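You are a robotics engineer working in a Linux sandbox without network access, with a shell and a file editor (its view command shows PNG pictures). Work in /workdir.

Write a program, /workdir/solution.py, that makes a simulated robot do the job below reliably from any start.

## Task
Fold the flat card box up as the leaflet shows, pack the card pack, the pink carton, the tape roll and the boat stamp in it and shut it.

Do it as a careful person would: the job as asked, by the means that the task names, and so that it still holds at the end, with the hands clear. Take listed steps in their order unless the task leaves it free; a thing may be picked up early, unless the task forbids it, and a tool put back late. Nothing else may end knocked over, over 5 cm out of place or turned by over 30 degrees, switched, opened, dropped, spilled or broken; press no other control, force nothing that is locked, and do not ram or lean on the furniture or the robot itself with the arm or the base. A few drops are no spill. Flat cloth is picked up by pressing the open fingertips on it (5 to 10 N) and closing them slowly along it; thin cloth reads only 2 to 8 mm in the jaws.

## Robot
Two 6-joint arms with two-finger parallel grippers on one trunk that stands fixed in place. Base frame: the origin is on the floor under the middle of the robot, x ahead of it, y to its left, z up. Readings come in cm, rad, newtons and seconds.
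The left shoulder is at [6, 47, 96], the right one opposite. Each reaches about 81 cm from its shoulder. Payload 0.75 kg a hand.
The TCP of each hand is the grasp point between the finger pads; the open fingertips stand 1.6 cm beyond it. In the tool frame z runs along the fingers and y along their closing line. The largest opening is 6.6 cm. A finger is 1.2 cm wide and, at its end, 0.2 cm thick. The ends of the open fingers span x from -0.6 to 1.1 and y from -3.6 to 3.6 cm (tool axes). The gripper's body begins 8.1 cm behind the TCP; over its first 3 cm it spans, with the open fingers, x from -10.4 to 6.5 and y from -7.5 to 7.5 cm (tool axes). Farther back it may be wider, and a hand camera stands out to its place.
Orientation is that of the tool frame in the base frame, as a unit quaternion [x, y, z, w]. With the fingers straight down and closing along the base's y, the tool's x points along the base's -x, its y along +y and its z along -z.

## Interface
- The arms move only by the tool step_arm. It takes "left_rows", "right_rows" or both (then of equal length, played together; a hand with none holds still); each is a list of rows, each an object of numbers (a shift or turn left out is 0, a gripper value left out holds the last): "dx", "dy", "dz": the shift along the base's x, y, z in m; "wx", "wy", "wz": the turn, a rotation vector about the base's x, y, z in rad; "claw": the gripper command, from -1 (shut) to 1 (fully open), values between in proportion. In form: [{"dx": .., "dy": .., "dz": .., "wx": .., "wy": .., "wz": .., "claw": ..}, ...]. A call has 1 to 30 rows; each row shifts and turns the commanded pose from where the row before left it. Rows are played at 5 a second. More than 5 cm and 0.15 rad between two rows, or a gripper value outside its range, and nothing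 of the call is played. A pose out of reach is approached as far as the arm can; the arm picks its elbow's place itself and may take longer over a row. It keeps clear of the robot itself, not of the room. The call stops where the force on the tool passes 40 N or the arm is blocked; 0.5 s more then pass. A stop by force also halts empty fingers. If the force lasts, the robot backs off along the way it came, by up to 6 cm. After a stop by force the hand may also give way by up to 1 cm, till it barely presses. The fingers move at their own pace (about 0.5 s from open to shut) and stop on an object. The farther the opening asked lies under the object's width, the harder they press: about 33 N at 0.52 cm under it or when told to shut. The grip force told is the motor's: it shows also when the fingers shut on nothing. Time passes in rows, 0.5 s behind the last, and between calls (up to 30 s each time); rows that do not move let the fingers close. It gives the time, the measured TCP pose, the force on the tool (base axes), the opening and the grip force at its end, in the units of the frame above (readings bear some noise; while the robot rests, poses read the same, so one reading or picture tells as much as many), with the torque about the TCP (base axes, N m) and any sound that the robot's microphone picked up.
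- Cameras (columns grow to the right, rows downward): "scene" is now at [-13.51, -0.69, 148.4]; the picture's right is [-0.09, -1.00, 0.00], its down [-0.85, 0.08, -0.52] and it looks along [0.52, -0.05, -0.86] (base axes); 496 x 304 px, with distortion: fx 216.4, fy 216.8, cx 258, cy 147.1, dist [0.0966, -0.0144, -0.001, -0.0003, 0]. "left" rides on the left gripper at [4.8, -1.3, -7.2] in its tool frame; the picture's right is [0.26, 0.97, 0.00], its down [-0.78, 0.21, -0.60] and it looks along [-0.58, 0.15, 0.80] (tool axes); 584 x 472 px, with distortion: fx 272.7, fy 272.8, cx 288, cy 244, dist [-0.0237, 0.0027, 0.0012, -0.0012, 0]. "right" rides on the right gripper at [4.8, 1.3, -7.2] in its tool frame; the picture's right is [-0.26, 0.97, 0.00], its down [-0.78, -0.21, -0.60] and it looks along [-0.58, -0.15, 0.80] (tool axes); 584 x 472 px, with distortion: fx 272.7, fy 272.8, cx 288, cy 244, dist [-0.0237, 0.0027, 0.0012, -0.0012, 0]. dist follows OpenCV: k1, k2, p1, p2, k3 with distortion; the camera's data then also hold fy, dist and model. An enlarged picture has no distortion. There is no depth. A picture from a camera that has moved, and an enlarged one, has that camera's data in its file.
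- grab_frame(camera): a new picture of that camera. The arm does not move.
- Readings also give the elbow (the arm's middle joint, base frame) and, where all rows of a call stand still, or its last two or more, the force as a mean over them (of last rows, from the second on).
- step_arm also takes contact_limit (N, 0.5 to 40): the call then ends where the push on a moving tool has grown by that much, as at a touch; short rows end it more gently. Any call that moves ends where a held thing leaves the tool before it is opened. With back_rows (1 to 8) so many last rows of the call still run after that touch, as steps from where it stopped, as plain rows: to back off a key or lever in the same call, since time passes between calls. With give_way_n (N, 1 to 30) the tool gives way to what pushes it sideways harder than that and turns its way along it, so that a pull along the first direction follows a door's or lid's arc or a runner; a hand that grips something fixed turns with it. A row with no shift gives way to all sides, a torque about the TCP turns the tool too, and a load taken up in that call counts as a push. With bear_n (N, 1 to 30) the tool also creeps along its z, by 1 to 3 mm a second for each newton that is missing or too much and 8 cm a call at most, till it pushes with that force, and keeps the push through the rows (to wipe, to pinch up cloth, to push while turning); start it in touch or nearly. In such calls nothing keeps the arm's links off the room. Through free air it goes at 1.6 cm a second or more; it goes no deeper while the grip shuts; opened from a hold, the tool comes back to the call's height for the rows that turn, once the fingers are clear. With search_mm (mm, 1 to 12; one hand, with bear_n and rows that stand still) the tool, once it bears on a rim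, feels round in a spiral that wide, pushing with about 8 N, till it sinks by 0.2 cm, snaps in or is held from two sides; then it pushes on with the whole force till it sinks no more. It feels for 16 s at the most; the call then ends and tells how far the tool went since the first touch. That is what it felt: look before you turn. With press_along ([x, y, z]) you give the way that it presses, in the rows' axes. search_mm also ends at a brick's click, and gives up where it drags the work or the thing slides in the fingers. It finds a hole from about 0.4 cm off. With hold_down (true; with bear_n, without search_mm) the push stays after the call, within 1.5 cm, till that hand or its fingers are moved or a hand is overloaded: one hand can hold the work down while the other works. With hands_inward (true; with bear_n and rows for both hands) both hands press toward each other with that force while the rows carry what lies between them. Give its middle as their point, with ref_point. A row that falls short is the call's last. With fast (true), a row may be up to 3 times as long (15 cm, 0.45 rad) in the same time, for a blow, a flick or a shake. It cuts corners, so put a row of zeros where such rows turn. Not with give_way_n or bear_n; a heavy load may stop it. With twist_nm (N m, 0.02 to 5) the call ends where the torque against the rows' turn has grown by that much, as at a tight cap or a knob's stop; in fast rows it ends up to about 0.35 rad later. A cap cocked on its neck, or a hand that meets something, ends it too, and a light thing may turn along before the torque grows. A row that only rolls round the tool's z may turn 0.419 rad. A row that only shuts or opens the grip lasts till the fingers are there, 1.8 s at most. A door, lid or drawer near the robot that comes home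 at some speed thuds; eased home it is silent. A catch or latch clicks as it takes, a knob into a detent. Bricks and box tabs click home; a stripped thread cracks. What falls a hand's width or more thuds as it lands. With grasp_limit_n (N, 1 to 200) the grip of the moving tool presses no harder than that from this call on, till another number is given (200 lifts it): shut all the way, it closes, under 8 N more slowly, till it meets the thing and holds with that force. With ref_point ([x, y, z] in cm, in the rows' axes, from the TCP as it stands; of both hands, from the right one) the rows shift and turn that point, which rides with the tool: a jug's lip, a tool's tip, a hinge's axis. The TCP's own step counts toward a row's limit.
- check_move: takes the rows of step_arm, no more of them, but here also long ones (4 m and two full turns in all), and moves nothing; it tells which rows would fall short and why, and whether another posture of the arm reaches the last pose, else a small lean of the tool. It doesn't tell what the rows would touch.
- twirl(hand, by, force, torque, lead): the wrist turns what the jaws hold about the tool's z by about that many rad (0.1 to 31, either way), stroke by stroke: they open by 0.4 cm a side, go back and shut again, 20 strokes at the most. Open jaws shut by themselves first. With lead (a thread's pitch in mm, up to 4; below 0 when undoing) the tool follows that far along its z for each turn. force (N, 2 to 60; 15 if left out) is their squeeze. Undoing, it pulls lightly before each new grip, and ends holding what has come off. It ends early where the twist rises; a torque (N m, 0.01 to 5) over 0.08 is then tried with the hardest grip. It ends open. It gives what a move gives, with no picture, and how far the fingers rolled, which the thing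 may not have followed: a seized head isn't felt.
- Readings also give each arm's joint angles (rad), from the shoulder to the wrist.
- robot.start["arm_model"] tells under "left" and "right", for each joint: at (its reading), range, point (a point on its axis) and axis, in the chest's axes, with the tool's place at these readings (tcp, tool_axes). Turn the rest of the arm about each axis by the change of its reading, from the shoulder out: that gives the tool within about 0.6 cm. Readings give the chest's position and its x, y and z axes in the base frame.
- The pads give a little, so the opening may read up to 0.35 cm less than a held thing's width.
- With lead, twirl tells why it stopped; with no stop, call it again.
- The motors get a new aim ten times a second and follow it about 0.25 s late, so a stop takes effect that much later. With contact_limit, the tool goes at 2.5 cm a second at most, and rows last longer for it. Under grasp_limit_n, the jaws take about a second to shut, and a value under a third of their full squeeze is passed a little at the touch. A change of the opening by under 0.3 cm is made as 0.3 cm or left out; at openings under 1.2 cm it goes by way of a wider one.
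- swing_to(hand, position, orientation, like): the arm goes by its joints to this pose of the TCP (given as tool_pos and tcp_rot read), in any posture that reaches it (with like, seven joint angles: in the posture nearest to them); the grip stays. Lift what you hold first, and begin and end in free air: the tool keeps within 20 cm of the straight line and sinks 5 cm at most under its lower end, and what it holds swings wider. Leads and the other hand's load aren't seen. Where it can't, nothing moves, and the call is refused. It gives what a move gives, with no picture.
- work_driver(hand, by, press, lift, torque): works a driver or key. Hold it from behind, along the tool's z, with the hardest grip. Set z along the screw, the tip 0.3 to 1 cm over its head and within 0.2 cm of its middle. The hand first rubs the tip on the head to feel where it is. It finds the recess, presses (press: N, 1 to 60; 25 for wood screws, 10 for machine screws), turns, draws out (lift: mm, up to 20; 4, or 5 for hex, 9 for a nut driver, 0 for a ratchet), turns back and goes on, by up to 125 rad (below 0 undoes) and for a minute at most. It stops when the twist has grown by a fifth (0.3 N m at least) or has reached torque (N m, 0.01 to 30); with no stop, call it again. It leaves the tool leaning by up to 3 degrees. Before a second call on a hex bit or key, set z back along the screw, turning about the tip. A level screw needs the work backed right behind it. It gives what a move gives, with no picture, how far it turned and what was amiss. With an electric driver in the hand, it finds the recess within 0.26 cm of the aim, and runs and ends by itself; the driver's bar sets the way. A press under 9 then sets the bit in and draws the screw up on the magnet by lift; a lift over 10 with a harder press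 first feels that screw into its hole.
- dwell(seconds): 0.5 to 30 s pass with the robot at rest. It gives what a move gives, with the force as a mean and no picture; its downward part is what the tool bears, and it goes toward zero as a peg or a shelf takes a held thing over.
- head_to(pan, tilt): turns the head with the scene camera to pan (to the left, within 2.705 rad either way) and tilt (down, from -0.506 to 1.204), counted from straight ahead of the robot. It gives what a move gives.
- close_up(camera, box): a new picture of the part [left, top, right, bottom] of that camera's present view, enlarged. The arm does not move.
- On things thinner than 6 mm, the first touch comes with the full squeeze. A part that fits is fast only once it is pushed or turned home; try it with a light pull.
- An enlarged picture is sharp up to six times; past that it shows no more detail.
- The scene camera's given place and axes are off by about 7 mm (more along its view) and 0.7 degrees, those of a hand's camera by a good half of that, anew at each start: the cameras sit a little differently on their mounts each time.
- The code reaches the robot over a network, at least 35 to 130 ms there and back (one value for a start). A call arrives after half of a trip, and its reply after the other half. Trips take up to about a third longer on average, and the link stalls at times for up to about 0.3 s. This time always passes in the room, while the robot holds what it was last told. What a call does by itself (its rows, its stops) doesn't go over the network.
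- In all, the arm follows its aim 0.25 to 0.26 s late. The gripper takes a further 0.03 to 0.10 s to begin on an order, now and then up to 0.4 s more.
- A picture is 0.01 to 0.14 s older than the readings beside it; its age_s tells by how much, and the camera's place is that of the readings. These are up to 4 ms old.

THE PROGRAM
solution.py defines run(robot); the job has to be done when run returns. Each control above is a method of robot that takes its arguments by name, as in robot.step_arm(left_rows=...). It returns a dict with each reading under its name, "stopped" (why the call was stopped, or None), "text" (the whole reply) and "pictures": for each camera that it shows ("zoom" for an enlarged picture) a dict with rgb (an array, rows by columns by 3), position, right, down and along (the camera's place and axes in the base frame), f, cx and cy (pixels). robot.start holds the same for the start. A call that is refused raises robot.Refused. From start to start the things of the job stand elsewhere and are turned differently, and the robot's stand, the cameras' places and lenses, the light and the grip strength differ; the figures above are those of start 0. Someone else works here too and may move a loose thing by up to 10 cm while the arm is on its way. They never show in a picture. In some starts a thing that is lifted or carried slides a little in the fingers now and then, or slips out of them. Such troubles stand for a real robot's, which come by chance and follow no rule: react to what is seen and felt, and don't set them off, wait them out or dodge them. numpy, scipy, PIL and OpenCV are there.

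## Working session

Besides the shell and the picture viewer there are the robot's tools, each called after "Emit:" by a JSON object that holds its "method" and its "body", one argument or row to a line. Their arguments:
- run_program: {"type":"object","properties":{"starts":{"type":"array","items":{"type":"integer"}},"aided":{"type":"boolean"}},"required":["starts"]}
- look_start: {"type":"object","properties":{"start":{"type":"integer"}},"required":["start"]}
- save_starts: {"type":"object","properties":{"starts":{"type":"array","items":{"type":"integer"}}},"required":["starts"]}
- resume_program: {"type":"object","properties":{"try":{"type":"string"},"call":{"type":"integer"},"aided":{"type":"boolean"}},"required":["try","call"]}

Start 0 reads:
time_s: 0.0
left_tool_pos: [39.3, 13.85, 97.45]
left_tcp_rot: [0.002, 1.0, 0.006, -0.003]
left_force: [0.0, 0.1, 0.4]
left_moment: [0.02, -0.01, 0.0]
left_gripper_width: 6.6
left_finger_force: 0.0
left_joint angles: [0.784, 0.414, 0.0, 1.279, -0.003, 1.463, 0.78]
left_elbow: [18.4, 34.6, 121.09]
right_tool_pos: [25.37, -65.06, 99.48]
right_tcp_rot: [0.0, 1.0, 0.006, -0.008]
right_force: [-0.8, 0.7, -0.7]
right_moment: [-0.02, 0.02, 0.03]
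right_gripper_width: 6.6
right_finger_force: 0.1
right_joint angles: [-0.749, -0.271, 0.0, 2.077, -0.002, 1.354, -0.749]
right_elbow: [4.31, -45.51, 126.52]
chest position: [0.0, -0.01, 96.0]
chest axes: [[1.0, 0.0, 0.0], [0.0, 1.0, 0.0], [0.0, 0.0, 1.0]]
head pan, tilt: [-0.094, 1.026]
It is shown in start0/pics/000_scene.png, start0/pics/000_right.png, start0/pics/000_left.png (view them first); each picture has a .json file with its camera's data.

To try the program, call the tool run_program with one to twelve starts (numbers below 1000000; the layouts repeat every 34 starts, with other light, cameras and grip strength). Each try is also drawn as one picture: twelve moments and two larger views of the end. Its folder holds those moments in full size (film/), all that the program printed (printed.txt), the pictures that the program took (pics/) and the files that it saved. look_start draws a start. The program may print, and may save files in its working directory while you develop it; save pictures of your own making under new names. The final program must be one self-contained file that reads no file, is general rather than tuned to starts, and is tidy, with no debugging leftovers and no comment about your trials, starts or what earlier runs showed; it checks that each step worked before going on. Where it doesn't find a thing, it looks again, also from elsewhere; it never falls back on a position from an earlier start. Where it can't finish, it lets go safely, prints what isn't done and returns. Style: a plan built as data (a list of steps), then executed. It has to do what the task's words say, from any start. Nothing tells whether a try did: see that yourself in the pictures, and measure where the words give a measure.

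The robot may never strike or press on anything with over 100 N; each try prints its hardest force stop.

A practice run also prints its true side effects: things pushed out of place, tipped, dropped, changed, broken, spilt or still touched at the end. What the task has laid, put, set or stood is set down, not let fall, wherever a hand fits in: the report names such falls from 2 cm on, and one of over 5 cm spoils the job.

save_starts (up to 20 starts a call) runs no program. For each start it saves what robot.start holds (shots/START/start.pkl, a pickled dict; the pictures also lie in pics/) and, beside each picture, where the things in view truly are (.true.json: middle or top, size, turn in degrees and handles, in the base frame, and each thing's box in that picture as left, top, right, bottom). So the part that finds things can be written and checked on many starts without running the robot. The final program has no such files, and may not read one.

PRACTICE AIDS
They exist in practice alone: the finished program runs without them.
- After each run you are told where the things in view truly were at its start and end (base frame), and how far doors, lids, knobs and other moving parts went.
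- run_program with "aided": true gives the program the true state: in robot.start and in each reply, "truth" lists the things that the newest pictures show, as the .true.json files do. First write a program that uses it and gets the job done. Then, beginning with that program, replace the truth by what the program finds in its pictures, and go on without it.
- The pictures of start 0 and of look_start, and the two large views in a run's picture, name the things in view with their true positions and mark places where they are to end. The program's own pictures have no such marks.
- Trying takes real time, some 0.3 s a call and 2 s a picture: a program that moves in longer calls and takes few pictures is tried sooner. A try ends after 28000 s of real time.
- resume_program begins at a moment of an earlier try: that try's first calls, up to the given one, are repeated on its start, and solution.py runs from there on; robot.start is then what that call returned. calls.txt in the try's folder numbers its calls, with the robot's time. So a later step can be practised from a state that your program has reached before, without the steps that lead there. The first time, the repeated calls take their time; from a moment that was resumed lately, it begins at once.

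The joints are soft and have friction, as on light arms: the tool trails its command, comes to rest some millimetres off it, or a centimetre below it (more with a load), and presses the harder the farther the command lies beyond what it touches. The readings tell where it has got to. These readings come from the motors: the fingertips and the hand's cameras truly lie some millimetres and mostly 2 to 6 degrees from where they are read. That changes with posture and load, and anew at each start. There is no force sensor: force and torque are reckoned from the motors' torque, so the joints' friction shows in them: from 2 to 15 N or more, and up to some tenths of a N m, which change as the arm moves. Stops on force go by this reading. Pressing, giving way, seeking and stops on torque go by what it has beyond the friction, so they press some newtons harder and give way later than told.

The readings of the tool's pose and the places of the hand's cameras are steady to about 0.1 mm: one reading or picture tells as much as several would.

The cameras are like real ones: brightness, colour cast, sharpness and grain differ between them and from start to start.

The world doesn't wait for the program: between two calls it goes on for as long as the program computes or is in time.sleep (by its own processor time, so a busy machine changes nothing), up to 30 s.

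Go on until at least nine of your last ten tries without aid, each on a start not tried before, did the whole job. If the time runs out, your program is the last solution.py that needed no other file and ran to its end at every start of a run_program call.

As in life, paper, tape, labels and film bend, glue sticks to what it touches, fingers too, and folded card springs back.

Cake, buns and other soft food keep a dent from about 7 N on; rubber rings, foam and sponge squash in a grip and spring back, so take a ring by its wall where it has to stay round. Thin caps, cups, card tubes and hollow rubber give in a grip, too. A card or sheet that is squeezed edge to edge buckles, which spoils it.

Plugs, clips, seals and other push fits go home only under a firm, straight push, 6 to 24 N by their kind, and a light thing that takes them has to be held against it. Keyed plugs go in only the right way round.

```bash
cd /workdir; ls -laR . | head -50; cat start0/pics/*.json; nproc; free -g; python3 --version
```

```text
.:
total 16
drwxr-xr-x  4 agent agent 4096 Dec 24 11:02 .
drwxr-xr-x 22 root  root  4096 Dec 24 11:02 ..
drwxr-xr-x  2 agent agent 4096 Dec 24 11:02 pics
drwxr-xr-x  3 agent agent 4096 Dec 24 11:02 start0

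./pics:
total 8
drwxr-xr-x 2 agent agent 4096 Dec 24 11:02 .
drwxr-xr-x 4 agent agent 4096 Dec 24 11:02 ..

./start0:
total 12
drwxr-xr-x 3 agent agent 4096 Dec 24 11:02 .
drwxr-xr-x 4 agent agent 4096 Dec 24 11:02 ..
drwxr-xr-x 2 agent agent 4096 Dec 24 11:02 pics

./start0/pics:
total 920
drwxr-xr-x 2 agent agent   4096 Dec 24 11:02 .
drwxr-xr-x 3 agent agent   4096 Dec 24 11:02 ..
-rw-r--r-- 1 agent agent    274 Jan  1  1970 000_left.json
-rw-r--r-- 1 agent agent 365069 Jan  1  1970 000_left.png
-rw-r--r-- 1 agent agent    275 Jan  1  1970 000_right.json
-rw-r--r-- 1 agent agent 330339 Jan  1  1970 000_right.png
-rw-r--r-- 1 agent agent    276 Jan  1  1970 000_scene.json
-rw-r--r-- 1 agent agent 217761 Jan  1  1970 000_scene.png
{"position": [34.46, 12.51, 104.74], "right": [-0.253, 0.9674, 0.0119], "down": [0.7804, 0.1968, 0.5936], "along": [0.5719, 0.1594, -0.8047], "f": 272.7, "cx": 288.0, "cy": 244.0, "fy": 272.8, "dist": [-0.0237, 0.0027, 0.0012, -0.0012, 0], "model": "radial", "age_s": 0.053}{"position": [20.61, -63.8, 106.8], "right": [0.2562, 0.9666, 0.0059], "down": [0.7847, -0.2116, 0.5827], "along": [0.5644, -0.1446, -0.8127], "f": 272.7, "cx": 288.0, "cy": 244.0, "fy": 272.8, "dist": [-0.0237, 0.0027, 0.0012, -0.0012, 0], "model": "radial", "age_s": 0.045}{"position": [-13.51, -0.69, 148.4], "right": [-0.0948, -0.9955, 0.0], "down": [-0.8515, 0.0811, -0.5181], "along": [0.5158, -0.0491, -0.8553], "f": 216.4, "cx": 258.0, "cy": 147.1, "fy": 216.8, "dist": [0.0966, -0.0144, -0.001, -0.0003, 0], "model": "radial", "age_s": 0.033}2
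               total        used        free      shared  buff/cache   available
Mem:               3           0           3           0           0           3
Swap:              0           0           0
Python 3.13.15
```

View /workdir/start0/pics/000_scene.png

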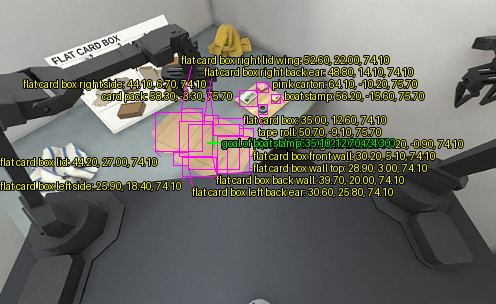

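View /workdir/start0/pics/000_left.png

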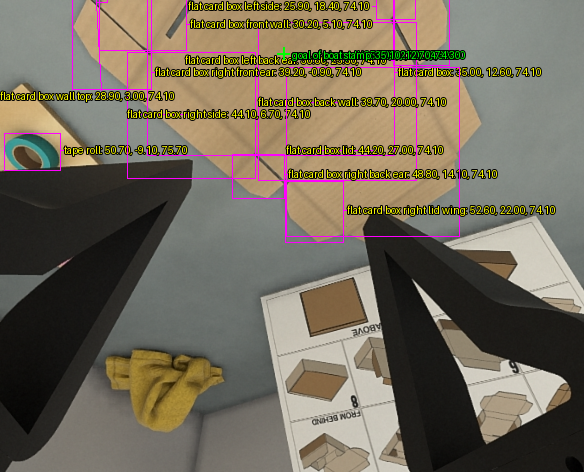

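View /workdir/start0/pics/000_right.png

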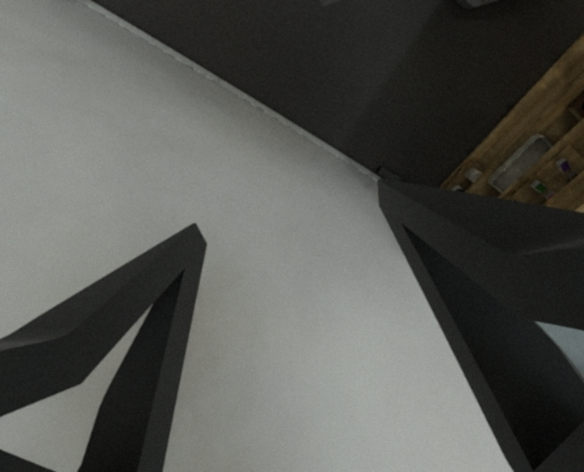

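Emit:
{"method": "save_starts", "body": {
  "starts": [0,1,2,3,4,5,6,7,8,9,10,11,12,13,14,15,16,17,18,19]
}}

```text
shots/0: start.pkl, pics/000_scene.true.json, pics/000_right.true.json, pics/000_left.true.json
shots/1: start.pkl, pics/000_scene.true.json, pics/000_right.true.json, pics/000_left.true.json
shots/2: start.pkl, pics/000_scene.true.json, pics/000_right.true.json, pics/000_left.true.json
shots/3: start.pkl, pics/000_scene.true.json, pics/000_right.true.json, pics/000_left.true.json
shots/4: start.pkl, pics/000_scene.true.json, pics/000_right.true.json, pics/000_left.true.json
shots/5: start.pkl, pics/000_scene.true.json, pics/000_right.true.json, pics/000_left.true.json
shots/6: start.pkl, pics/000_scene.true.json, pics/000_right.true.json, pics/000_left.true.json
shots/7: start.pkl, pics/000_scene.true.json, pics/000_right.true.json, pics/000_left.true.json
shots/8: start.pkl, pics/000_scene.true.json, pics/000_right.true.json, pics/000_left.true.json
shots/9: start.pkl, pics/000_scene.true.json, pics/000_right.true.json, pics/000_left.true.json
shots/10: start.pkl, pics/000_scene.true.json, pics/000_right.true.json, pics/000_left.true.json
shots/11: start.pkl, pics/000_scene.true.json, pics/000_right.true.json, pics/000_left.true.json
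shots/12: start.pkl, pics/000_scene.true.json, pics/000_right.true.json, pics/000_left.true.json
shots/13: start.pkl, pics/000_scene.true.json, pics/000_right.true.json, pics/000_left.true.json
shots/14: start.pkl, pics/000_scene.true.json, pics/000_right.true.json, pics/000_left.true.json
shots/15: start.pkl, pics/000_scene.true.json, pics/000_right.true.json, pics/000_left.true.json
shots/16: start.pkl, pics/000_scene.true.json, pics/000_right.true.json, pics/000_left.true.json
shots/17: start.pkl, pics/000_scene.true.json, pics/000_right.true.json, pics/000_left.true.json
shots/18: start.pkl, pics/000_scene.true.json, pics/000_right.true.json, pics/000_left.true.json
shots/19: start.pkl, pics/000_scene.true.json, pics/000_right.true.json, pics/000_left.true.json
```

Emit:
{"method": "save_starts", "body": {
  "starts": [20,21,22,23,24,25,26,27,28,29,30,31,32,33]
}}

```text
shots/20: start.pkl, pics/000_scene.true.json, pics/000_right.true.json, pics/000_left.true.json
shots/21: start.pkl, pics/000_scene.true.json, pics/000_right.true.json, pics/000_left.true.json
shots/22: start.pkl, pics/000_scene.true.json, pics/000_right.true.json, pics/000_left.true.json
shots/23: start.pkl, pics/000_scene.true.json, pics/000_right.true.json, pics/000_left.true.json
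shots/24: start.pkl, pics/000_scene.true.json, pics/000_right.true.json, pics/000_left.true.json
shots/25: start.pkl, pics/000_scene.true.json, pics/000_right.true.json, pics/000_left.true.json
shots/26: start.pkl, pics/000_scene.true.json, pics/000_right.true.json, pics/000_left.true.json
shots/27: start.pkl, pics/000_scene.true.json, pics/000_right.true.json, pics/000_left.true.json
shots/28: start.pkl, pics/000_scene.true.json, pics/000_right.true.json, pics/000_left.true.json
shots/29: start.pkl, pics/000_scene.true.json, pics/000_right.true.json, pics/000_left.true.json
shots/30: start.pkl, pics/000_scene.true.json, pics/000_right.true.json, pics/000_left.true.json
shots/31: start.pkl, pics/000_scene.true.json, pics/000_right.true.json, pics/000_left.true.json
shots/32: start.pkl, pics/000_scene.true.json, pics/000_right.true.json, pics/000_left.true.json
shots/33: start.pkl, pics/000_scene.true.json, pics/000_right.true.json, pics/000_left.true.json
```

```bash
cd /workdir; ls -la shots/0 shots/0/pics; cat shots/0/pics/000_scene.true.json; python3 -c "
import pickle
s=pickle.load(open('shots/0/start.pkl','rb'))
for k,v in s.items():
    if k!='pictures': print(k,':',v)
print(s['pictures']['scene'].keys())
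"; pip list 2>/dev/null
```

```text
shots/0:
total 2076
drwxr-xr-x  3 agent agent    4096 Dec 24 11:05 .
drwxr-xr-x 36 agent agent    4096 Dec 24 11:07 ..
drwxr-xr-x  2 agent agent    4096 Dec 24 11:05 pics
-rw-r--r--  1 agent agent 2111293 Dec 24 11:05 start.pkl

shots/0/pics:
total 924
drwxr-xr-x 2 agent agent   4096 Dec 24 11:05 .
drwxr-xr-x 3 agent agent   4096 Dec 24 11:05 ..
-rw-r--r-- 1 agent agent    274 Jan  1  1970 000_left.json
-rw-r--r-- 1 agent agent 354499 Jan  1  1970 000_left.png
-rw-r--r-- 1 agent agent   3062 Jan  1  1970 000_left.true.json
-rw-r--r-- 1 agent agent    275 Jan  1  1970 000_right.json
-rw-r--r-- 1 agent agent 355419 Jan  1  1970 000_right.png
-rw-r--r-- 1 agent agent   2735 Jan  1  1970 000_right.true.json
-rw-r--r-- 1 agent agent    276 Jan  1  1970 000_scene.json
-rw-r--r-- 1 agent agent 200073 Jan  1  1970 000_scene.png
-rw-r--r-- 1 agent agent   3166 Jan  1  1970 000_scene.true.json
{"time_s": 0.0, "things": [{"name": "flat card box", "centre": [35.0, 12.6, 74.1], "size": [17.3, 13.3, 0.3], "yaw": -33.0, "tilt": 0, "foot_top_z": [74.0, 74.3], "box": [188, 124, 239, 169]}, {"name": "card pack", "centre": [58.3, -3.3, 75.7], "size": [7.0, 5.0, 1.6], "yaw": -46.0, "tilt": 0, "foot_top_z": [74.9, 76.5], "box": [239, 90, 257, 106]}, {"name": "flat card box inside", "top": [35.1, 12.7, 74.3], "size": [14.6, 9.6], "yaw": -33.0}, {"name": "pink carton", "centre": [64.1, -10.2, 75.7], "size": [4.0, 4.0, 1.6], "yaw": -57.0, "tilt": 0, "foot_top_z": [74.9, 76.5], "box": [256, 82, 268, 92]}, {"name": "tape roll", "centre": [50.7, -9.1, 75.7], "size": [4.0, 4.0, 1.6], "yaw": 130.0, "tilt": 0, "foot_top_z": [74.9, 76.5], "box": [258, 104, 267, 114]}, {"name": "boat stamp", "centre": [56.2, -15.6, 75.7], "size": [3.6, 2.8, 1.7], "yaw": -40.0, "tilt":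 0, "foot_top_z": [74.9, 76.6], "box": [271, 94, 280, 103]}, {"name": "flat card box back wall", "centre": [39.7, 20.0, 74.1], "moves": "turns", "axis": [0.84, -0.54, 0.0], "pivot": [38.6, 18.2, 74.1], "now": -0.0, "shut_open": [90.0, 0.0], "box": [179, 121, 212, 156]}, {"name": "flat card box right side", "centre": [44.1, 6.7, 74.1], "moves": "turns", "axis": [-0.54, -0.84, 0.0], "pivot": [42.3, 7.9, 74.1], "now": 0.0, "shut_open": [90.0, 0.0], "box": [213, 118, 243, 135]}, {"name": "flat card box right back ear", "centre": [48.8, 14.1, 74.1], "handles": [[49.4, 15.9, 74.1]], "moves": "turns", "axis": [0.84, -0.54, 0.0], "pivot": [47.6, 12.0, 74.1], "now": 0.0, "shut_open": [90.0, 0.0], "box": [204, 115, 218, 124]}, {"name": "flat card box front wall", "centre": [30.2, 5.1, 74.1], "moves": "turns", "axis": [-0.84, 0.54, 0.0], "pivot": [31.4, 7.0, 74.1], "now": -0.0, "shut_open": [90.0, 0.0], "box": [217, 136, 249, 173]}, {"name": "flat card box lid", "centre": [44.2, 27.0, 74.1], "moves": "turns", "axis": [0.84, -0.54, 0.0], "pivot": [40.9, 21.8, 74.1], "now": -0.0, "shut_open": [90.0, 0.0], "box": [155, 112, 202, 151]}, {"name": "flat card box left side", "centre": [25.9, 18.4, 74.1], "moves": "turns", "axis": [0.54, 0.84, 0.0], "pivot": [27.7, 17.2, 74.1], "now": 0.0, "shut_open": [90.0, 0.0], "box": [182, 157, 216, 176]}, {"name": "flat card box left back ear", "centre": [30.6, 25.8, 74.1], "handles": [[32.3, 26.8, 74.1]], "moves": "turns", "axis": [0.84, -0.54, 0.0], "pivot": [29.2, 23.8, 74.1], "now": 0.0, "shut_open": [90.0, 0.0], "box": [173, 152, 188, 165]}, {"name": "flat card box right front ear", "centre": [39.2, -0.9, 74.1], "handles": [[37.7, -2.4, 74.1]], "moves": "turns", "axis": [-0.84, 0.54, 0.0], "pivot": [40.8, 1.4, 74.1], "now": -0.0, "shut_open": [90.0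, 0.0], "box": [239, 128, 253, 140]}, {"name": "flat card box right lid wing", "centre": [52.6, 22.0, 74.1], "handles": [[54.1, 22.2, 74.1]], "moves": "turns", "axis": [-0.54, -0.84, 0.0], "pivot": [51.1, 22.6, 74.1], "now": 0.0, "shut_open": [90.0, 0.0], "box": [181, 108, 202, 121]}, {"name": "flat card box wall top", "centre": [28.9, 3.0, 74.1], "moves": "turns", "axis": [-0.84, 0.54, 0.0], "pivot": [29.1, 3.3, 74.1], "now": -0.0, "shut_open": [90.0, 0.0], "box": [227, 140, 249, 173]}]}stopped : None
text : time_s: 0.0
left_tool_pos: [39.3, 13.85, 97.45]
left_tcp_rot: [0.002, 1.0, 0.006, -0.003]
left_force: [0.0, 0.1, 0.4]
left_moment: [0.02, -0.01, 0.0]
left_gripper_width: 6.6
left_finger_force: 0.0
left_joint angles: [0.784, 0.414, 0.0, 1.279, -0.003, 1.463, 0.78]
left_elbow: [18.4, 34.6, 121.09]
right_tool_pos: [25.37, -65.06, 99.48]
right_tcp_rot: [0.0, 1.0, 0.006, -0.008]
right_force: [-0.8, 0.7, -0.7]
right_moment: [-0.02, 0.02, 0.03]
right_gripper_width: 6.6
right_finger_force: 0.1
right_joint angles: [-0.749, -0.271, 0.0, 2.077, -0.002, 1.354, -0.749]
right_elbow: [4.31, -45.51, 126.52]
chest position: [0.0, -0.01, 96.0]
chest axes: [[1.0, 0.0, 0.0], [0.0, 1.0, 0.0], [0.0, 0.0, 1.0]]
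head pan, tilt: [-0.094, 1.026]
time_s : 0.0
left_tool_pos : [39.3, 13.85, 97.45]
left_tcp_rot : [0.002, 1.0, 0.006, -0.003]
left_force : [0.0, 0.1, 0.4]
left_moment : [0.02, -0.01, 0.0]
left_gripper_width : 6.6
left_finger_force : 0.0
left_joint angles : [0.784, 0.414, 0.0, 1.279, -0.003, 1.463, 0.78]
left_elbow : [18.4, 34.6, 121.09]
right_tool_pos : [25.37, -65.06, 99.48]
right_tcp_rot : [0.0, 1.0, 0.006, -0.008]
right_force : [-0.8, 0.7, -0.7]
right_moment : [-0.02, 0.02, 0.03]
right_gripper_width : 6.6
right_finger_force : 0.1
right_joint angles : [-0.749, -0.271, 0.0, 2.077, -0.002, 1.354, -0.749]
right_elbow : [4.31, -45.51, 126.52]
chest position : [0.0, -0.01, 96.0]
chest axes : [[1.0, 0.0, 0.0], [0.0, 1.0, 0.0], [0.0, 0.0, 1.0]]
head pan, tilt : [-0.094, 1.026]
arm_model : {'left': {'at': [0.78418, 0.41312, 0.0, 1.27985, -0.00297, 1.46328, 0.78086], 'range': [[-3.05433, 3.05433], [-1.81514, 1.22173], [0.0, 0.0], [0.03491, 3.10669], [-3.05433, 3.05433], [-1.8326, 2.19911], [-3.05433, 3.05433]], 'point': [[6.0, 47.0, -4.81], [6.0, 47.0, 0.0], [6.0, 47.0, 0.0], [18.39, 34.64, 25.08], [32.44, 20.62, 22.64], [39.47, 13.61, 21.42], [39.38, 13.74, 10.95]], 'axis': [[0.0, 0.0, -1.0], [0.7063, 0.7079, 0.0], [0.0, 0.0, 0.0], [0.7063, 0.7079, 0.0], [-0.7026, 0.701, 0.122], [0.7066, 0.7076, 0.003], [0.0084, -0.0126, 0.9999]], 'slides': [False, False, False, False, False, False, False], 'tcp': [39.31, 13.86, 1.45], 'tool_axes': [[-1.0, 0.0029, 0.0076], [0.003, 0.9999, 0.0126], [-0.0076, 0.0126, -0.9999]]}, 'right': {'at': [-0.74857, -0.26983, 0.0, 2.07781, -0.00262, 1.3542, -0.74857], 'range': [[-3.05433, 3.05433], [-1.81514, 1.22173], [0.0, 0.0], [0.03491, 3.10669], [-3.05433, 3.05433], [-1.8326, 2.19911], [-3.05433, 3.05433]], 'point': [[6.0, -47.0, -4.8], [6.0, -47.0, 0.0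], [6.0, -47.0, 0.0], [4.34, -45.46, 30.5], [18.59, -58.69, 25.8], [25.71, -65.31, 23.46], [25.54, -65.18, 12.98]], 'axis': [[0.0, 0.0, 1.0], [0.6806, 0.7327, 0.0], [0.0, 0.0, 0.0], [0.6806, 0.7327, 0.0], [0.7122, -0.6615, -0.2349], [0.6801, 0.7331, -0.0025], [-0.0167, 0.0121, -0.9998]], 'slides': [False, False, False, False, False, False, False], 'tcp': [25.38, -65.07, 3.49], 'tool_axes': [[-0.9999, 0.0002, 0.0159], [0.0003, 0.9999, 0.0121], [-0.0159, 0.0121, -0.9998]]}}
dict_keys(['position', 'right', 'down', 'along', 'f', 'cx', 'cy', 'fy', 'dist', 'model', 'age_s', 'rgb'])
```

```bash
cd /workdir; python3 -c "
import json,pickle,glob
for i in range(34):
    s=pickle.load(open(f'shots/{i}/start.pkl','rb'))
    T={}
    for c in ['scene','left','right']:
        for t in json.load(open(f'shots/{i}/pics/000_{c}.true.json'))['things']: T[t['name']]=t
    o=f'{i:2d} '
    for n in ['flat card box','card pack','pink carton','tape roll','boat stamp']:
        t=T.get(n)
        o+= f'{n[:6]} {t[\"centre\"]} {t[\"size\"]} {t[\"yaw\"]:.0f} | ' if t else f'{n} none | '
    print(o)
    print('     L',s['left_tool_pos'],'R',s['right_tool_pos'],s['head pan, tilt'], [n for n in T if 'flat card' not in n and n not in ['card pack','pink carton','tape roll','boat stamp']], len(T))
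"; python3 -c "
import cv2,scipy,numpy,PIL;print(cv2.__version__,scipy.__version__,numpy.__version__,PIL.__version__)
try:
    import mujoco; print('mujoco')
except Exception as e: print(e)
try:
    import matplotlib; print('mpl')
except Exception as e: print(e)
"
```

```text
 0 flat c [35.0, 12.6, 74.1] [17.3, 13.3, 0.3] -33 | card p [58.3, -3.3, 75.7] [7.0, 5.0, 1.6] -46 | pink c [64.1, -10.2, 75.7] [4.0, 4.0, 1.6] -57 | tape r [50.7, -9.1, 75.7] [4.0, 4.0, 1.6] 130 | boat s [56.2, -15.6, 75.7] [3.6, 2.8, 1.7] -40 | 
     L [39.3, 13.85, 97.45] R [25.37, -65.06, 99.48] [-0.094, 1.026] [] 16
 1 flat c [37.4, 11.7, 74.1] [17.3, 13.3, 0.3] -44 | card p [59.2, -4.0, 75.7] [7.0, 5.0, 1.6] -43 | pink c [65.4, -10.5, 75.7] [4.0, 4.0, 1.6] -54 | tape r [52.0, -10.2, 75.7] [4.0, 4.0, 1.6] 133 | boat s [57.8, -16.4, 75.7] [3.6, 2.8, 1.7] -37 | 
     L [26.9, 10.53, 106.58] R [31.84, -15.12, 103.39] [0.25, 1.079] ['goods board'] 16
 2 flat c [36.9, 12.2, 74.1] [17.3, 13.3, 0.3] -53 | card p [60.3, -2.9, 75.7] [7.0, 5.0, 1.6] -55 | pink c [65.0, -10.6, 75.7] [4.0, 4.0, 1.6] -66 | tape r [51.9, -7.4, 75.7] [4.0, 4.0, 1.6] 121 | boat s [56.3, -14.7, 75.7] [3.6, 2.8, 1.7] -49 | 
     L [33.99, 9.35, 102.39] R [37.15, -18.85, 97.49] [0.08, 1.007] ['goods board'] 16
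 3 flat c [37.2, 11.5, 74.1] [17.3, 13.3, 0.3] -45 | card p [58.1, -3.0, 75.7] [7.0, 5.0, 1.6] -45 | pink c [64.0, -9.8, 75.7] [4.0, 4.0, 1.6] -56 | tape r [50.6, -8.8, 75.7] [4.0, 4.0, 1.6] 131 | boat s [56.2, -15.3, 75.7] [3.6, 2.8, 1.7] -39 | 
     L [33.54, 10.99, 103.52] R [33.0, -12.39, 105.56] [-0.36, 1.098] [] 16
 4 flat c [37.5, 10.2, 74.1] [17.3, 13.3, 0.3] -24 | card p [61.4, -4.0, 75.7] [7.0, 5.0, 1.6] -66 | pink c [64.5, -12.5, 75.7] [4.0, 4.0, 1.6] -77 | tape r [52.3, -6.8, 75.7] [4.0, 4.0, 1.6] 110 | boat s [55.2, -14.8, 75.7] [3.6, 2.8, 1.7] -60 | 
     L [33.49, 10.87, 98.1] R [32.97, -12.55, 101.76] [0.201, 0.976] [] 16
 5 flat c [37.8, 10.8, 74.1] [17.3, 13.3, 0.3] -38 | card p [57.1, -4.1, 75.7] [7.0, 5.0, 1.6] -25 | pink c [65.0, -8.5, 75.7] [4.0, 4.0, 1.6] -36 | tape r [52.1, -12.2, 75.7] [4.0, 4.0, 1.6] 151 | boat s [59.5, -16.3, 75.7] [3.6, 2.8, 1.7] -19 | 
     L [33.5, 11.02, 102.42] R [36.06, -20.98, 100.2] [-0.37, 1.045] [] 16
 6 flat c [36.4, 12.9, 74.1] [17.3, 13.3, 0.3] -64 | card p [58.8, -3.7, 75.7] [7.0, 5.0, 1.6] -45 | pink c [64.7, -10.5, 75.7] [4.0, 4.0, 1.6] -56 | tape r [51.3, -9.5, 75.7] [4.0, 4.0, 1.6] 131 | boat s [56.8, -15.9, 75.7] [3.6, 2.8, 1.7] -39 | 
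     L [33.79, 10.24, 104.69] R [35.7, -21.64, 105.96] [0.361, 1.079] [] 16
 7 flat c [33.6, 13.1, 74.1] [17.3, 13.3, 0.3] -50 | card p [57.0, -3.7, 75.7] [7.0, 5.0, 1.6] -38 | pink c [63.7, -9.8, 75.7] [4.0, 4.0, 1.6] -49 | tape r [50.3, -10.4, 75.7] [4.0, 4.0, 1.6] 138 | boat s [56.5, -16.1, 75.7] [3.6, 2.8, 1.7] -32 | 
     L [32.93, 12.8, 100.85] R [32.9, -12.7, 100.4] [-0.058, 0.812] [] 16
 8 flat c [36.8, 10.5, 74.1] [17.3, 13.3, 0.3] -38 | card p [58.7, -2.2, 75.7] [7.0, 5.0, 1.6] -54 | pink c [63.5, -9.8, 75.7] [4.0, 4.0, 1.6] -65 | tape r [50.4, -6.8, 75.7] [4.0, 4.0, 1.6] 122 | boat s [54.9, -14.0, 75.7] [3.6, 2.8, 1.7] -48 | 
     L [32.98, 12.42, 103.01] R [41.11, -20.75, 99.26] [-0.131, 0.853] ['goods board'] 16
 9 flat c [36.4, 10.5, 74.1] [17.3, 13.3, 0.3] -53 | card p [55.4, -2.1, 75.7] [7.0, 5.0, 1.6] -32 | pink c [62.6, -7.4, 75.7] [4.0, 4.0, 1.6] -43 | tape r [49.3, -9.4, 75.7] [4.0, 4.0, 1.6] 144 | boat s [56.2, -14.5, 75.7] [3.6, 2.8, 1.7] -26 | 
     L [33.72, 10.5, 103.49] R [33.08, -12.19, 103.61] [-0.23, 0.845] [] 16
10 flat c [29.2, 25.7, 74.1] [17.3, 13.3, 0.3] -50 | card p [51.8, 7.4, 75.7] [7.0, 5.0, 1.6] -57 | pink c [56.2, -0.4, 75.7] [4.0, 4.0, 1.6] -68 | tape r [43.2, 3.2, 75.7] [4.0, 4.0, 1.6] 119 | boat s [47.4, -4.2, 75.7] [3.6, 2.8, 1.7] -51 | 
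     L [36.22, 30.29, 105.32] R [34.25, -8.26, 97.56] [0.646, 0.859] ['goods board'] 16
11 flat c [35.0, 13.1, 74.1] [17.3, 13.3, 0.3] -50 | card p [57.0, -2.3, 75.7] [7.0, 5.0, 1.6] -39 | pink c [63.5, -8.5, 75.7] [4.0, 4.0, 1.6] -50 | tape r [50.1, -8.9, 75.7] [4.0, 4.0, 1.6] 137 | boat s [56.3, -14.7, 75.7] [3.6, 2.8, 1.7] -33 | 
     L [33.48, 11.14, 101.33] R [32.76, -13.08, 104.51] [-0.272, 1.121] [] 16
12 flat c [36.7, 11.8, 74.1] [17.3, 13.3, 0.3] -21 | card p [57.0, -3.8, 75.7] [7.0, 5.0, 1.6] -40 | pink c [63.5, -10.1, 75.7] [4.0, 4.0, 1.6] -51 | tape r [50.0, -10.3, 75.7] [4.0, 4.0, 1.6] 136 | boat s [56.1, -16.2, 75.7] [3.6, 2.8, 1.7] -34 | 
     L [33.4, 11.32, 103.87] R [25.17, -65.28, 101.03] [-0.007, 0.757] [] 16
13 flat c [36.5, 12.7, 74.1] [17.3, 13.3, 0.3] -48 | card p [59.6, -3.9, 75.7] [7.0, 5.0, 1.6] -53 | pink c [64.5, -11.4, 75.7] [4.0, 4.0, 1.6] -64 | tape r [51.4, -8.7, 75.7] [4.0, 4.0, 1.6] 123 | boat s [56.0, -15.8, 75.7] [3.6, 2.8, 1.7] -47 | 
     L [27.28, 9.42, 106.4] R [30.89, -17.11, 105.07] [0.222, 0.799] [] 16
14 flat c [36.7, 11.2, 74.1] [17.3, 13.3, 0.3] -45 | card p [58.5, -1.2, 75.7] [7.0, 5.0, 1.6] -49 | pink c [63.8, -8.4, 75.7] [4.0, 4.0, 1.6] -60 | tape r [50.6, -6.4, 75.7] [4.0, 4.0, 1.6] 127 | boat s [55.6, -13.3, 75.7] [3.6, 2.8, 1.7] -43 | 
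     L [31.88, 15.19, 103.92] R [37.61, -18.04, 96.82] [-0.319, 0.815] ['goods board'] 16
15 flat c [36.8, 10.8, 74.1] [17.3, 13.3, 0.3] -49 | card p [55.4, -4.8, 75.7] [7.0, 5.0, 1.6] -14 | pink c [64.0, -7.5, 75.7] [4.0, 4.0, 1.6] -25 | tape r [52.0, -13.7, 75.7] [4.0, 4.0, 1.6] 162 | boat s [60.1, -16.3, 75.7] [3.6, 2.8, 1.7] -8 | 
     L [33.67, 10.59, 104.6] R [37.6, -17.87, 97.28] [0.096, 0.78] ['goods board'] 16
16 flat c [37.8, 10.7, 74.1] [17.3, 13.3, 0.3] -40 | card p [56.6, -4.2, 75.7] [7.0, 5.0, 1.6] -26 | pink c [64.4, -8.6, 75.7] [4.0, 4.0, 1.6] -37 | tape r [51.5, -12.2, 75.7] [4.0, 4.0, 1.6] 150 | boat s [58.9, -16.4, 75.7] [3.6, 2.8, 1.7] -20 | 
     L [37.59, 18.05, 99.35] R [24.96, -65.54, 100.45] [0.297, 0.976] [] 16
17 flat c [33.8, 13.9, 74.1] [17.3, 13.3, 0.3] -49 | card p [58.1, -4.9, 75.7] [7.0, 5.0, 1.6] -44 | pink c [64.1, -11.6, 75.7] [4.0, 4.0, 1.6] -55 | tape r [50.7, -10.9, 75.7] [4.0, 4.0, 1.6] 132 | boat s [56.4, -17.2, 75.7] [3.6, 2.8, 1.7] -38 | 
     L [32.74, 13.1, 100.97] R [33.11, -12.11, 102.88] [0.25, 0.883] [] 16
18 flat c [34.4, 14.9, 74.1] [17.3, 13.3, 0.3] -60 | card p [55.7, -3.1, 75.7] [7.0, 5.0, 1.6] -39 | pink c [62.3, -9.2, 75.7] [4.0, 4.0, 1.6] -50 | tape r [48.9, -9.8, 75.7] [4.0, 4.0, 1.6] 137 | boat s [55.2, -15.5, 75.7] [3.6, 2.8, 1.7] -33 | 
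     L [32.61, 13.5, 99.62] R [31.95, -14.86, 101.27] [0.353, 1.056] [] 16
19 flat c [37.5, 11.1, 74.1] [17.3, 13.3, 0.3] -45 | card p [57.6, -2.0, 75.7] [7.0, 5.0, 1.6] -50 | pink c [62.9, -9.3, 75.7] [4.0, 4.0, 1.6] -61 | tape r [49.6, -7.1, 75.7] [4.0, 4.0, 1.6] 126 | boat s [54.6, -14.0, 75.7] [3.6, 2.8, 1.7] -44 | 
     L [33.46, 10.98, 99.25] R [32.06, -14.77, 106.7] [0.337, 0.766] [] 16
20 flat c [34.3, 13.5, 74.1] [17.3, 13.3, 0.3] -45 | card p [56.3, -3.9, 75.7] [7.0, 5.0, 1.6] -39 | pink c [62.9, -10.0, 75.7] [4.0, 4.0, 1.6] -50 | tape r [49.5, -10.5, 75.7] [4.0, 4.0, 1.6] 137 | boat s [55.7, -16.3, 75.7] [3.6, 2.8, 1.7] -33 | 
     L [39.2, 14.09, 96.62] R [38.12, -16.87, 96.97] [0.044, 1.009] [] 16
21 flat c [36.4, 12.9, 74.1] [17.3, 13.3, 0.3] -41 | card p [59.3, -2.1, 75.7] [7.0, 5.0, 1.6] -57 | pink c [63.7, -9.9, 75.7] [4.0, 4.0, 1.6] -68 | tape r [50.8, -6.3, 75.7] [4.0, 4.0, 1.6] 119 | boat s [54.9, -13.7, 75.7] [3.6, 2.8, 1.7] -51 | 
     L [37.03, 19.26, 99.39] R [36.1, -20.89, 99.42] [0.15, 0.873] [] 16
22 flat c [36.2, 11.9, 74.1] [17.3, 13.3, 0.3] -32 | card p [58.5, -1.8, 75.7] [7.0, 5.0, 1.6] -47 | pink c [64.2, -8.7, 75.7] [4.0, 4.0, 1.6] -58 | tape r [50.8, -7.4, 75.7] [4.0, 4.0, 1.6] 129 | boat s [56.2, -14.0, 75.7] [3.6, 2.8, 1.7] -41 | 
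     L [32.81, 12.96, 104.37] R [26.71, -10.93, 106.47] [-0.291, 1.042] [] 16
23 flat c [35.6, 13.8, 74.1] [17.3, 13.3, 0.3] -55 | card p [58.4, -1.3, 75.7] [7.0, 5.0, 1.6] -49 | pink c [63.8, -8.5, 75.7] [4.0, 4.0, 1.6] -60 | tape r [50.5, -6.7, 75.7] [4.0, 4.0, 1.6] 127 | boat s [55.7, -13.4, 75.7] [3.6, 2.8, 1.7] -43 | 
     L [26.53, 11.6, 106.56] R [26.14, -64.37, 106.84] [0.168, 0.803] [] 16
24 flat c [33.8, 13.6, 74.1] [17.3, 13.3, 0.3] -44 | card p [58.9, -4.8, 75.7] [7.0, 5.0, 1.6] -47 | pink c [64.6, -11.7, 75.7] [4.0, 4.0, 1.6] -58 | tape r [51.2, -10.4, 75.7] [4.0, 4.0, 1.6] 129 | boat s [56.6, -17.0, 75.7] [3.6, 2.8, 1.7] -41 | 
     L [32.32, 14.16, 104.46] R [40.33, -23.55, 97.26] [0.358, 0.808] ['goods board'] 16
25 flat c [35.8, 12.9, 74.1] [17.3, 13.3, 0.3] -54 | card p [57.8, -1.5, 75.7] [7.0, 5.0, 1.6] -43 | pink c [64.0, -8.0, 75.7] [4.0, 4.0, 1.6] -54 | tape r [50.6, -7.7, 75.7] [4.0, 4.0, 1.6] 133 | boat s [56.4, -13.9, 75.7] [3.6, 2.8, 1.7] -37 | 
     L [36.57, 20.21, 103.37] R [26.79, -10.79, 107.22] [-0.246, 0.826] [] 16
26 flat c [36.9, 11.5, 74.1] [17.3, 13.3, 0.3] -33 | card p [57.5, -1.4, 75.7] [7.0, 5.0, 1.6] -46 | pink c [63.3, -8.2, 75.7] [4.0, 4.0, 1.6] -57 | tape r [49.9, -7.1, 75.7] [4.0, 4.0, 1.6] 130 | boat s [55.4, -13.6, 75.7] [3.6, 2.8, 1.7] -40 | 
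     L [32.6, 13.58, 99.88] R [31.33, -16.3, 105.74] [-0.054, 0.944] [] 16
27 flat c [34.4, 14.5, 74.1] [17.3, 13.3, 0.3] -21 | card p [58.3, -4.7, 75.7] [7.0, 5.0, 1.6] -44 | pink c [64.4, -11.4, 75.7] [4.0, 4.0, 1.6] -55 | tape r [50.9, -10.7, 75.7] [4.0, 4.0, 1.6] 132 | boat s [56.6, -17.0, 75.7] [3.6, 2.8, 1.7] -38 | 
     L [33.96, 9.61, 103.52] R [35.53, -21.87, 103.7] [-0.113, 1.038] [] 16
28 flat c [37.9, 11.6, 74.1] [17.3, 13.3, 0.3] -42 | card p [58.1, -2.1, 75.7] [7.0, 5.0, 1.6] -50 | pink c [63.4, -9.3, 75.7] [4.0, 4.0, 1.6] -61 | tape r [50.1, -7.4, 75.7] [4.0, 4.0, 1.6] 126 | boat s [55.2, -14.2, 75.7] [3.6, 2.8, 1.7] -44 | 
     L [33.18, 12.12, 102.78] R [32.49, -13.75, 100.33] [-0.103, 0.784] [] 16
29 flat c [37.4, 10.3, 74.1] [17.3, 13.3, 0.3] -44 | card p [59.7, -3.5, 75.7] [7.0, 5.0, 1.6] -53 | pink c [64.6, -11.1, 75.7] [4.0, 4.0, 1.6] -64 | tape r [51.5, -8.2, 75.7] [4.0, 4.0, 1.6] 123 | boat s [56.1, -15.4, 75.7] [3.6, 2.8, 1.7] -47 | 
     L [32.99, 12.5, 101.42] R [43.29, -23.43, 96.88] [-0.038, 0.962] ['goods board'] 16
30 flat c [27.9, 27.4, 74.1] [17.3, 13.3, 0.3] -41 | card p [52.9, 6.5, 75.7] [7.0, 5.0, 1.6] -70 | pink c [55.3, -2.2, 75.7] [4.0, 4.0, 1.6] -81 | tape r [43.6, 4.4, 75.7] [4.0, 4.0, 1.6] 106 | boat s [45.9, -3.8, 75.7] [3.6, 2.8, 1.7] -64 | 
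     L [38.34, 29.75, 97.6] R [34.61, -6.44, 99.17] [0.389, 0.934] ['goods board'] 16
31 flat c [36.8, 10.1, 74.1] [17.3, 13.3, 0.3] -29 | card p [57.0, -4.0, 75.7] [7.0, 5.0, 1.6] -42 | pink c [63.2, -10.5, 75.7] [4.0, 4.0, 1.6] -53 | tape r [49.8, -10.2, 75.7] [4.0, 4.0, 1.6] 134 | boat s [55.7, -16.4, 75.7] [3.6, 2.8, 1.7] -36 | 
     L [33.19, 12.02, 100.69] R [35.73, -21.64, 106.51] [-0.094, 0.82] [] 16
32 flat c [34.3, 14.6, 74.1] [17.3, 13.3, 0.3] -32 | card p [56.9, -3.7, 75.7] [7.0, 5.0, 1.6] -35 | pink c [63.9, -9.3, 75.7] [4.0, 4.0, 1.6] -46 | tape r [50.5, -10.8, 75.7] [4.0, 4.0, 1.6] 141 | boat s [57.2, -16.1, 75.7] [3.6, 2.8, 1.7] -29 | 
     L [31.28, 16.51, 105.8] R [25.6, -64.76, 97.8] [0.342, 0.867] [] 16
33 flat c [35.2, 11.8, 74.1] [17.3, 13.3, 0.3] -28 | card p [57.8, -4.3, 75.7] [7.0, 5.0, 1.6] -39 | pink c [64.4, -10.5, 75.7] [4.0, 4.0, 1.6] -50 | tape r [50.9, -10.9, 75.7] [4.0, 4.0, 1.6] 137 | boat s [57.1, -16.7, 75.7] [3.6, 2.8, 1.7] -33 | 
     L [32.79, 13.0, 99.41] R [32.64, -13.38, 99.81] [-0.037, 0.855] [] 16
4.12.0 1.16.1 2.3.5 12.3.0
mujoco
No module named 'matplotlib'
```

```bash
cd /workdir; mkdir -p tmp; python3 -c "
from PIL import Image, ImageDraw
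for k in range(3):
    W=Image.new('RGB',(496*3,304*4))
    for j in range(12):
        i=k*12+j
        if i>33: break
        im=Image.open(f'shots/{i}/pics/000_scene.png').convert('RGB')
        ImageDraw.Draw(im).text((5,290),str(i),fill=(255,255,0))
        W.paste(im,(496*(j%3),304*(j//3)))
    W.save(f'tmp/m{k}.png')
"
```

```text
(no output)
```

View /workdir/tmp/m0.png

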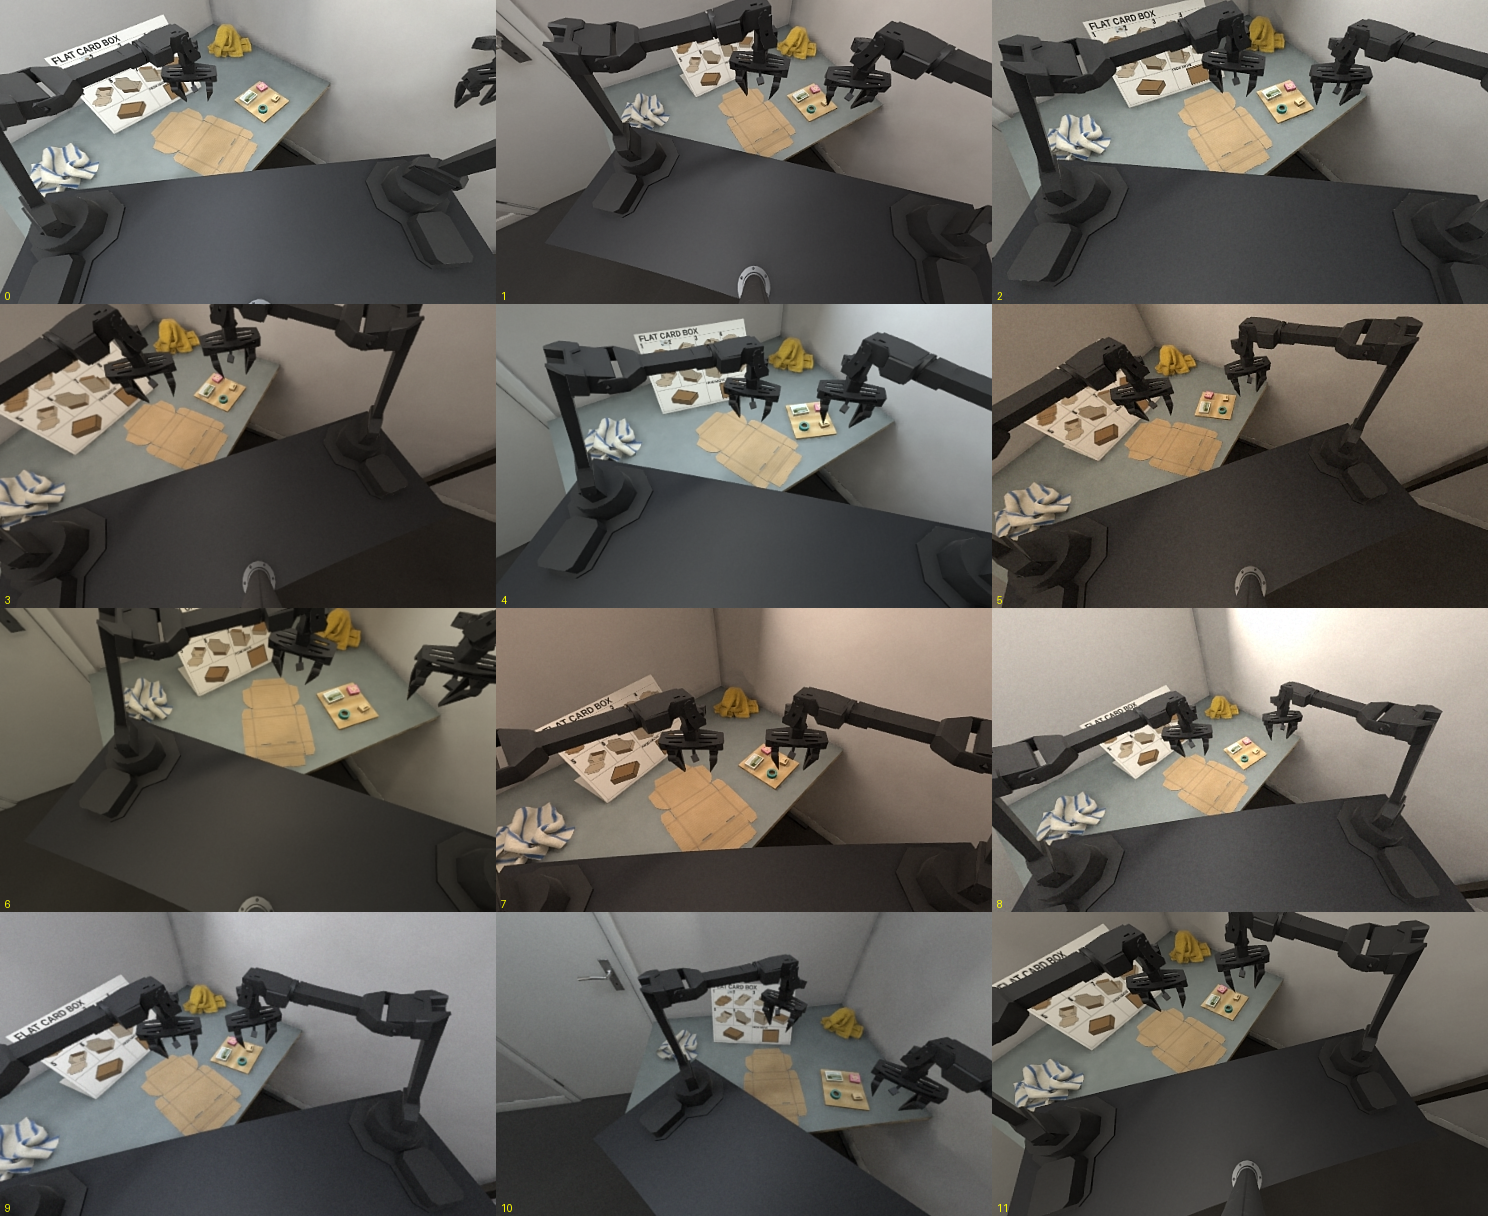

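```bash
cd /workdir; cat > solution.py <<'EOF'
import numpy as np
from scipy.spatial.transform import Rotation as Rot

def run(robot):
    s = robot.start
    print(s.keys())
    print(s.get('truth'))
    r = robot.swing_to(hand='left', position=[30, 60, 115], orientation=[0,1,0,0])
    print(r['text'])
    r = robot.head_to(pan=0.35, tilt=0.75)
    r = robot.grab_frame(camera='scene')
    print(r['text'])
    r = robot.head_to(pan=0.55, tilt=0.7)
    r = robot.grab_frame(camera='scene')
    r = robot.close_up(camera='scene', box=[170,70,330,230])
    print(r['text'], r['pictures'].keys(), {k:(v if k!='rgb' else v.shape) for k,v in r['pictures']['zoom'].items()})
    r = robot.head_to(pan=0.27, tilt=0.97)
    r = robot.close_up(camera='scene', box=[190,80,330,220])
    r = robot.close_up(camera='scene', box=[220,110,300,190])
    r = robot.step_arm(left_rows=[{'dz':-0.02}])
    print(r['text'], r['pictures'].keys())
EOF
```

```text
(no output)
```

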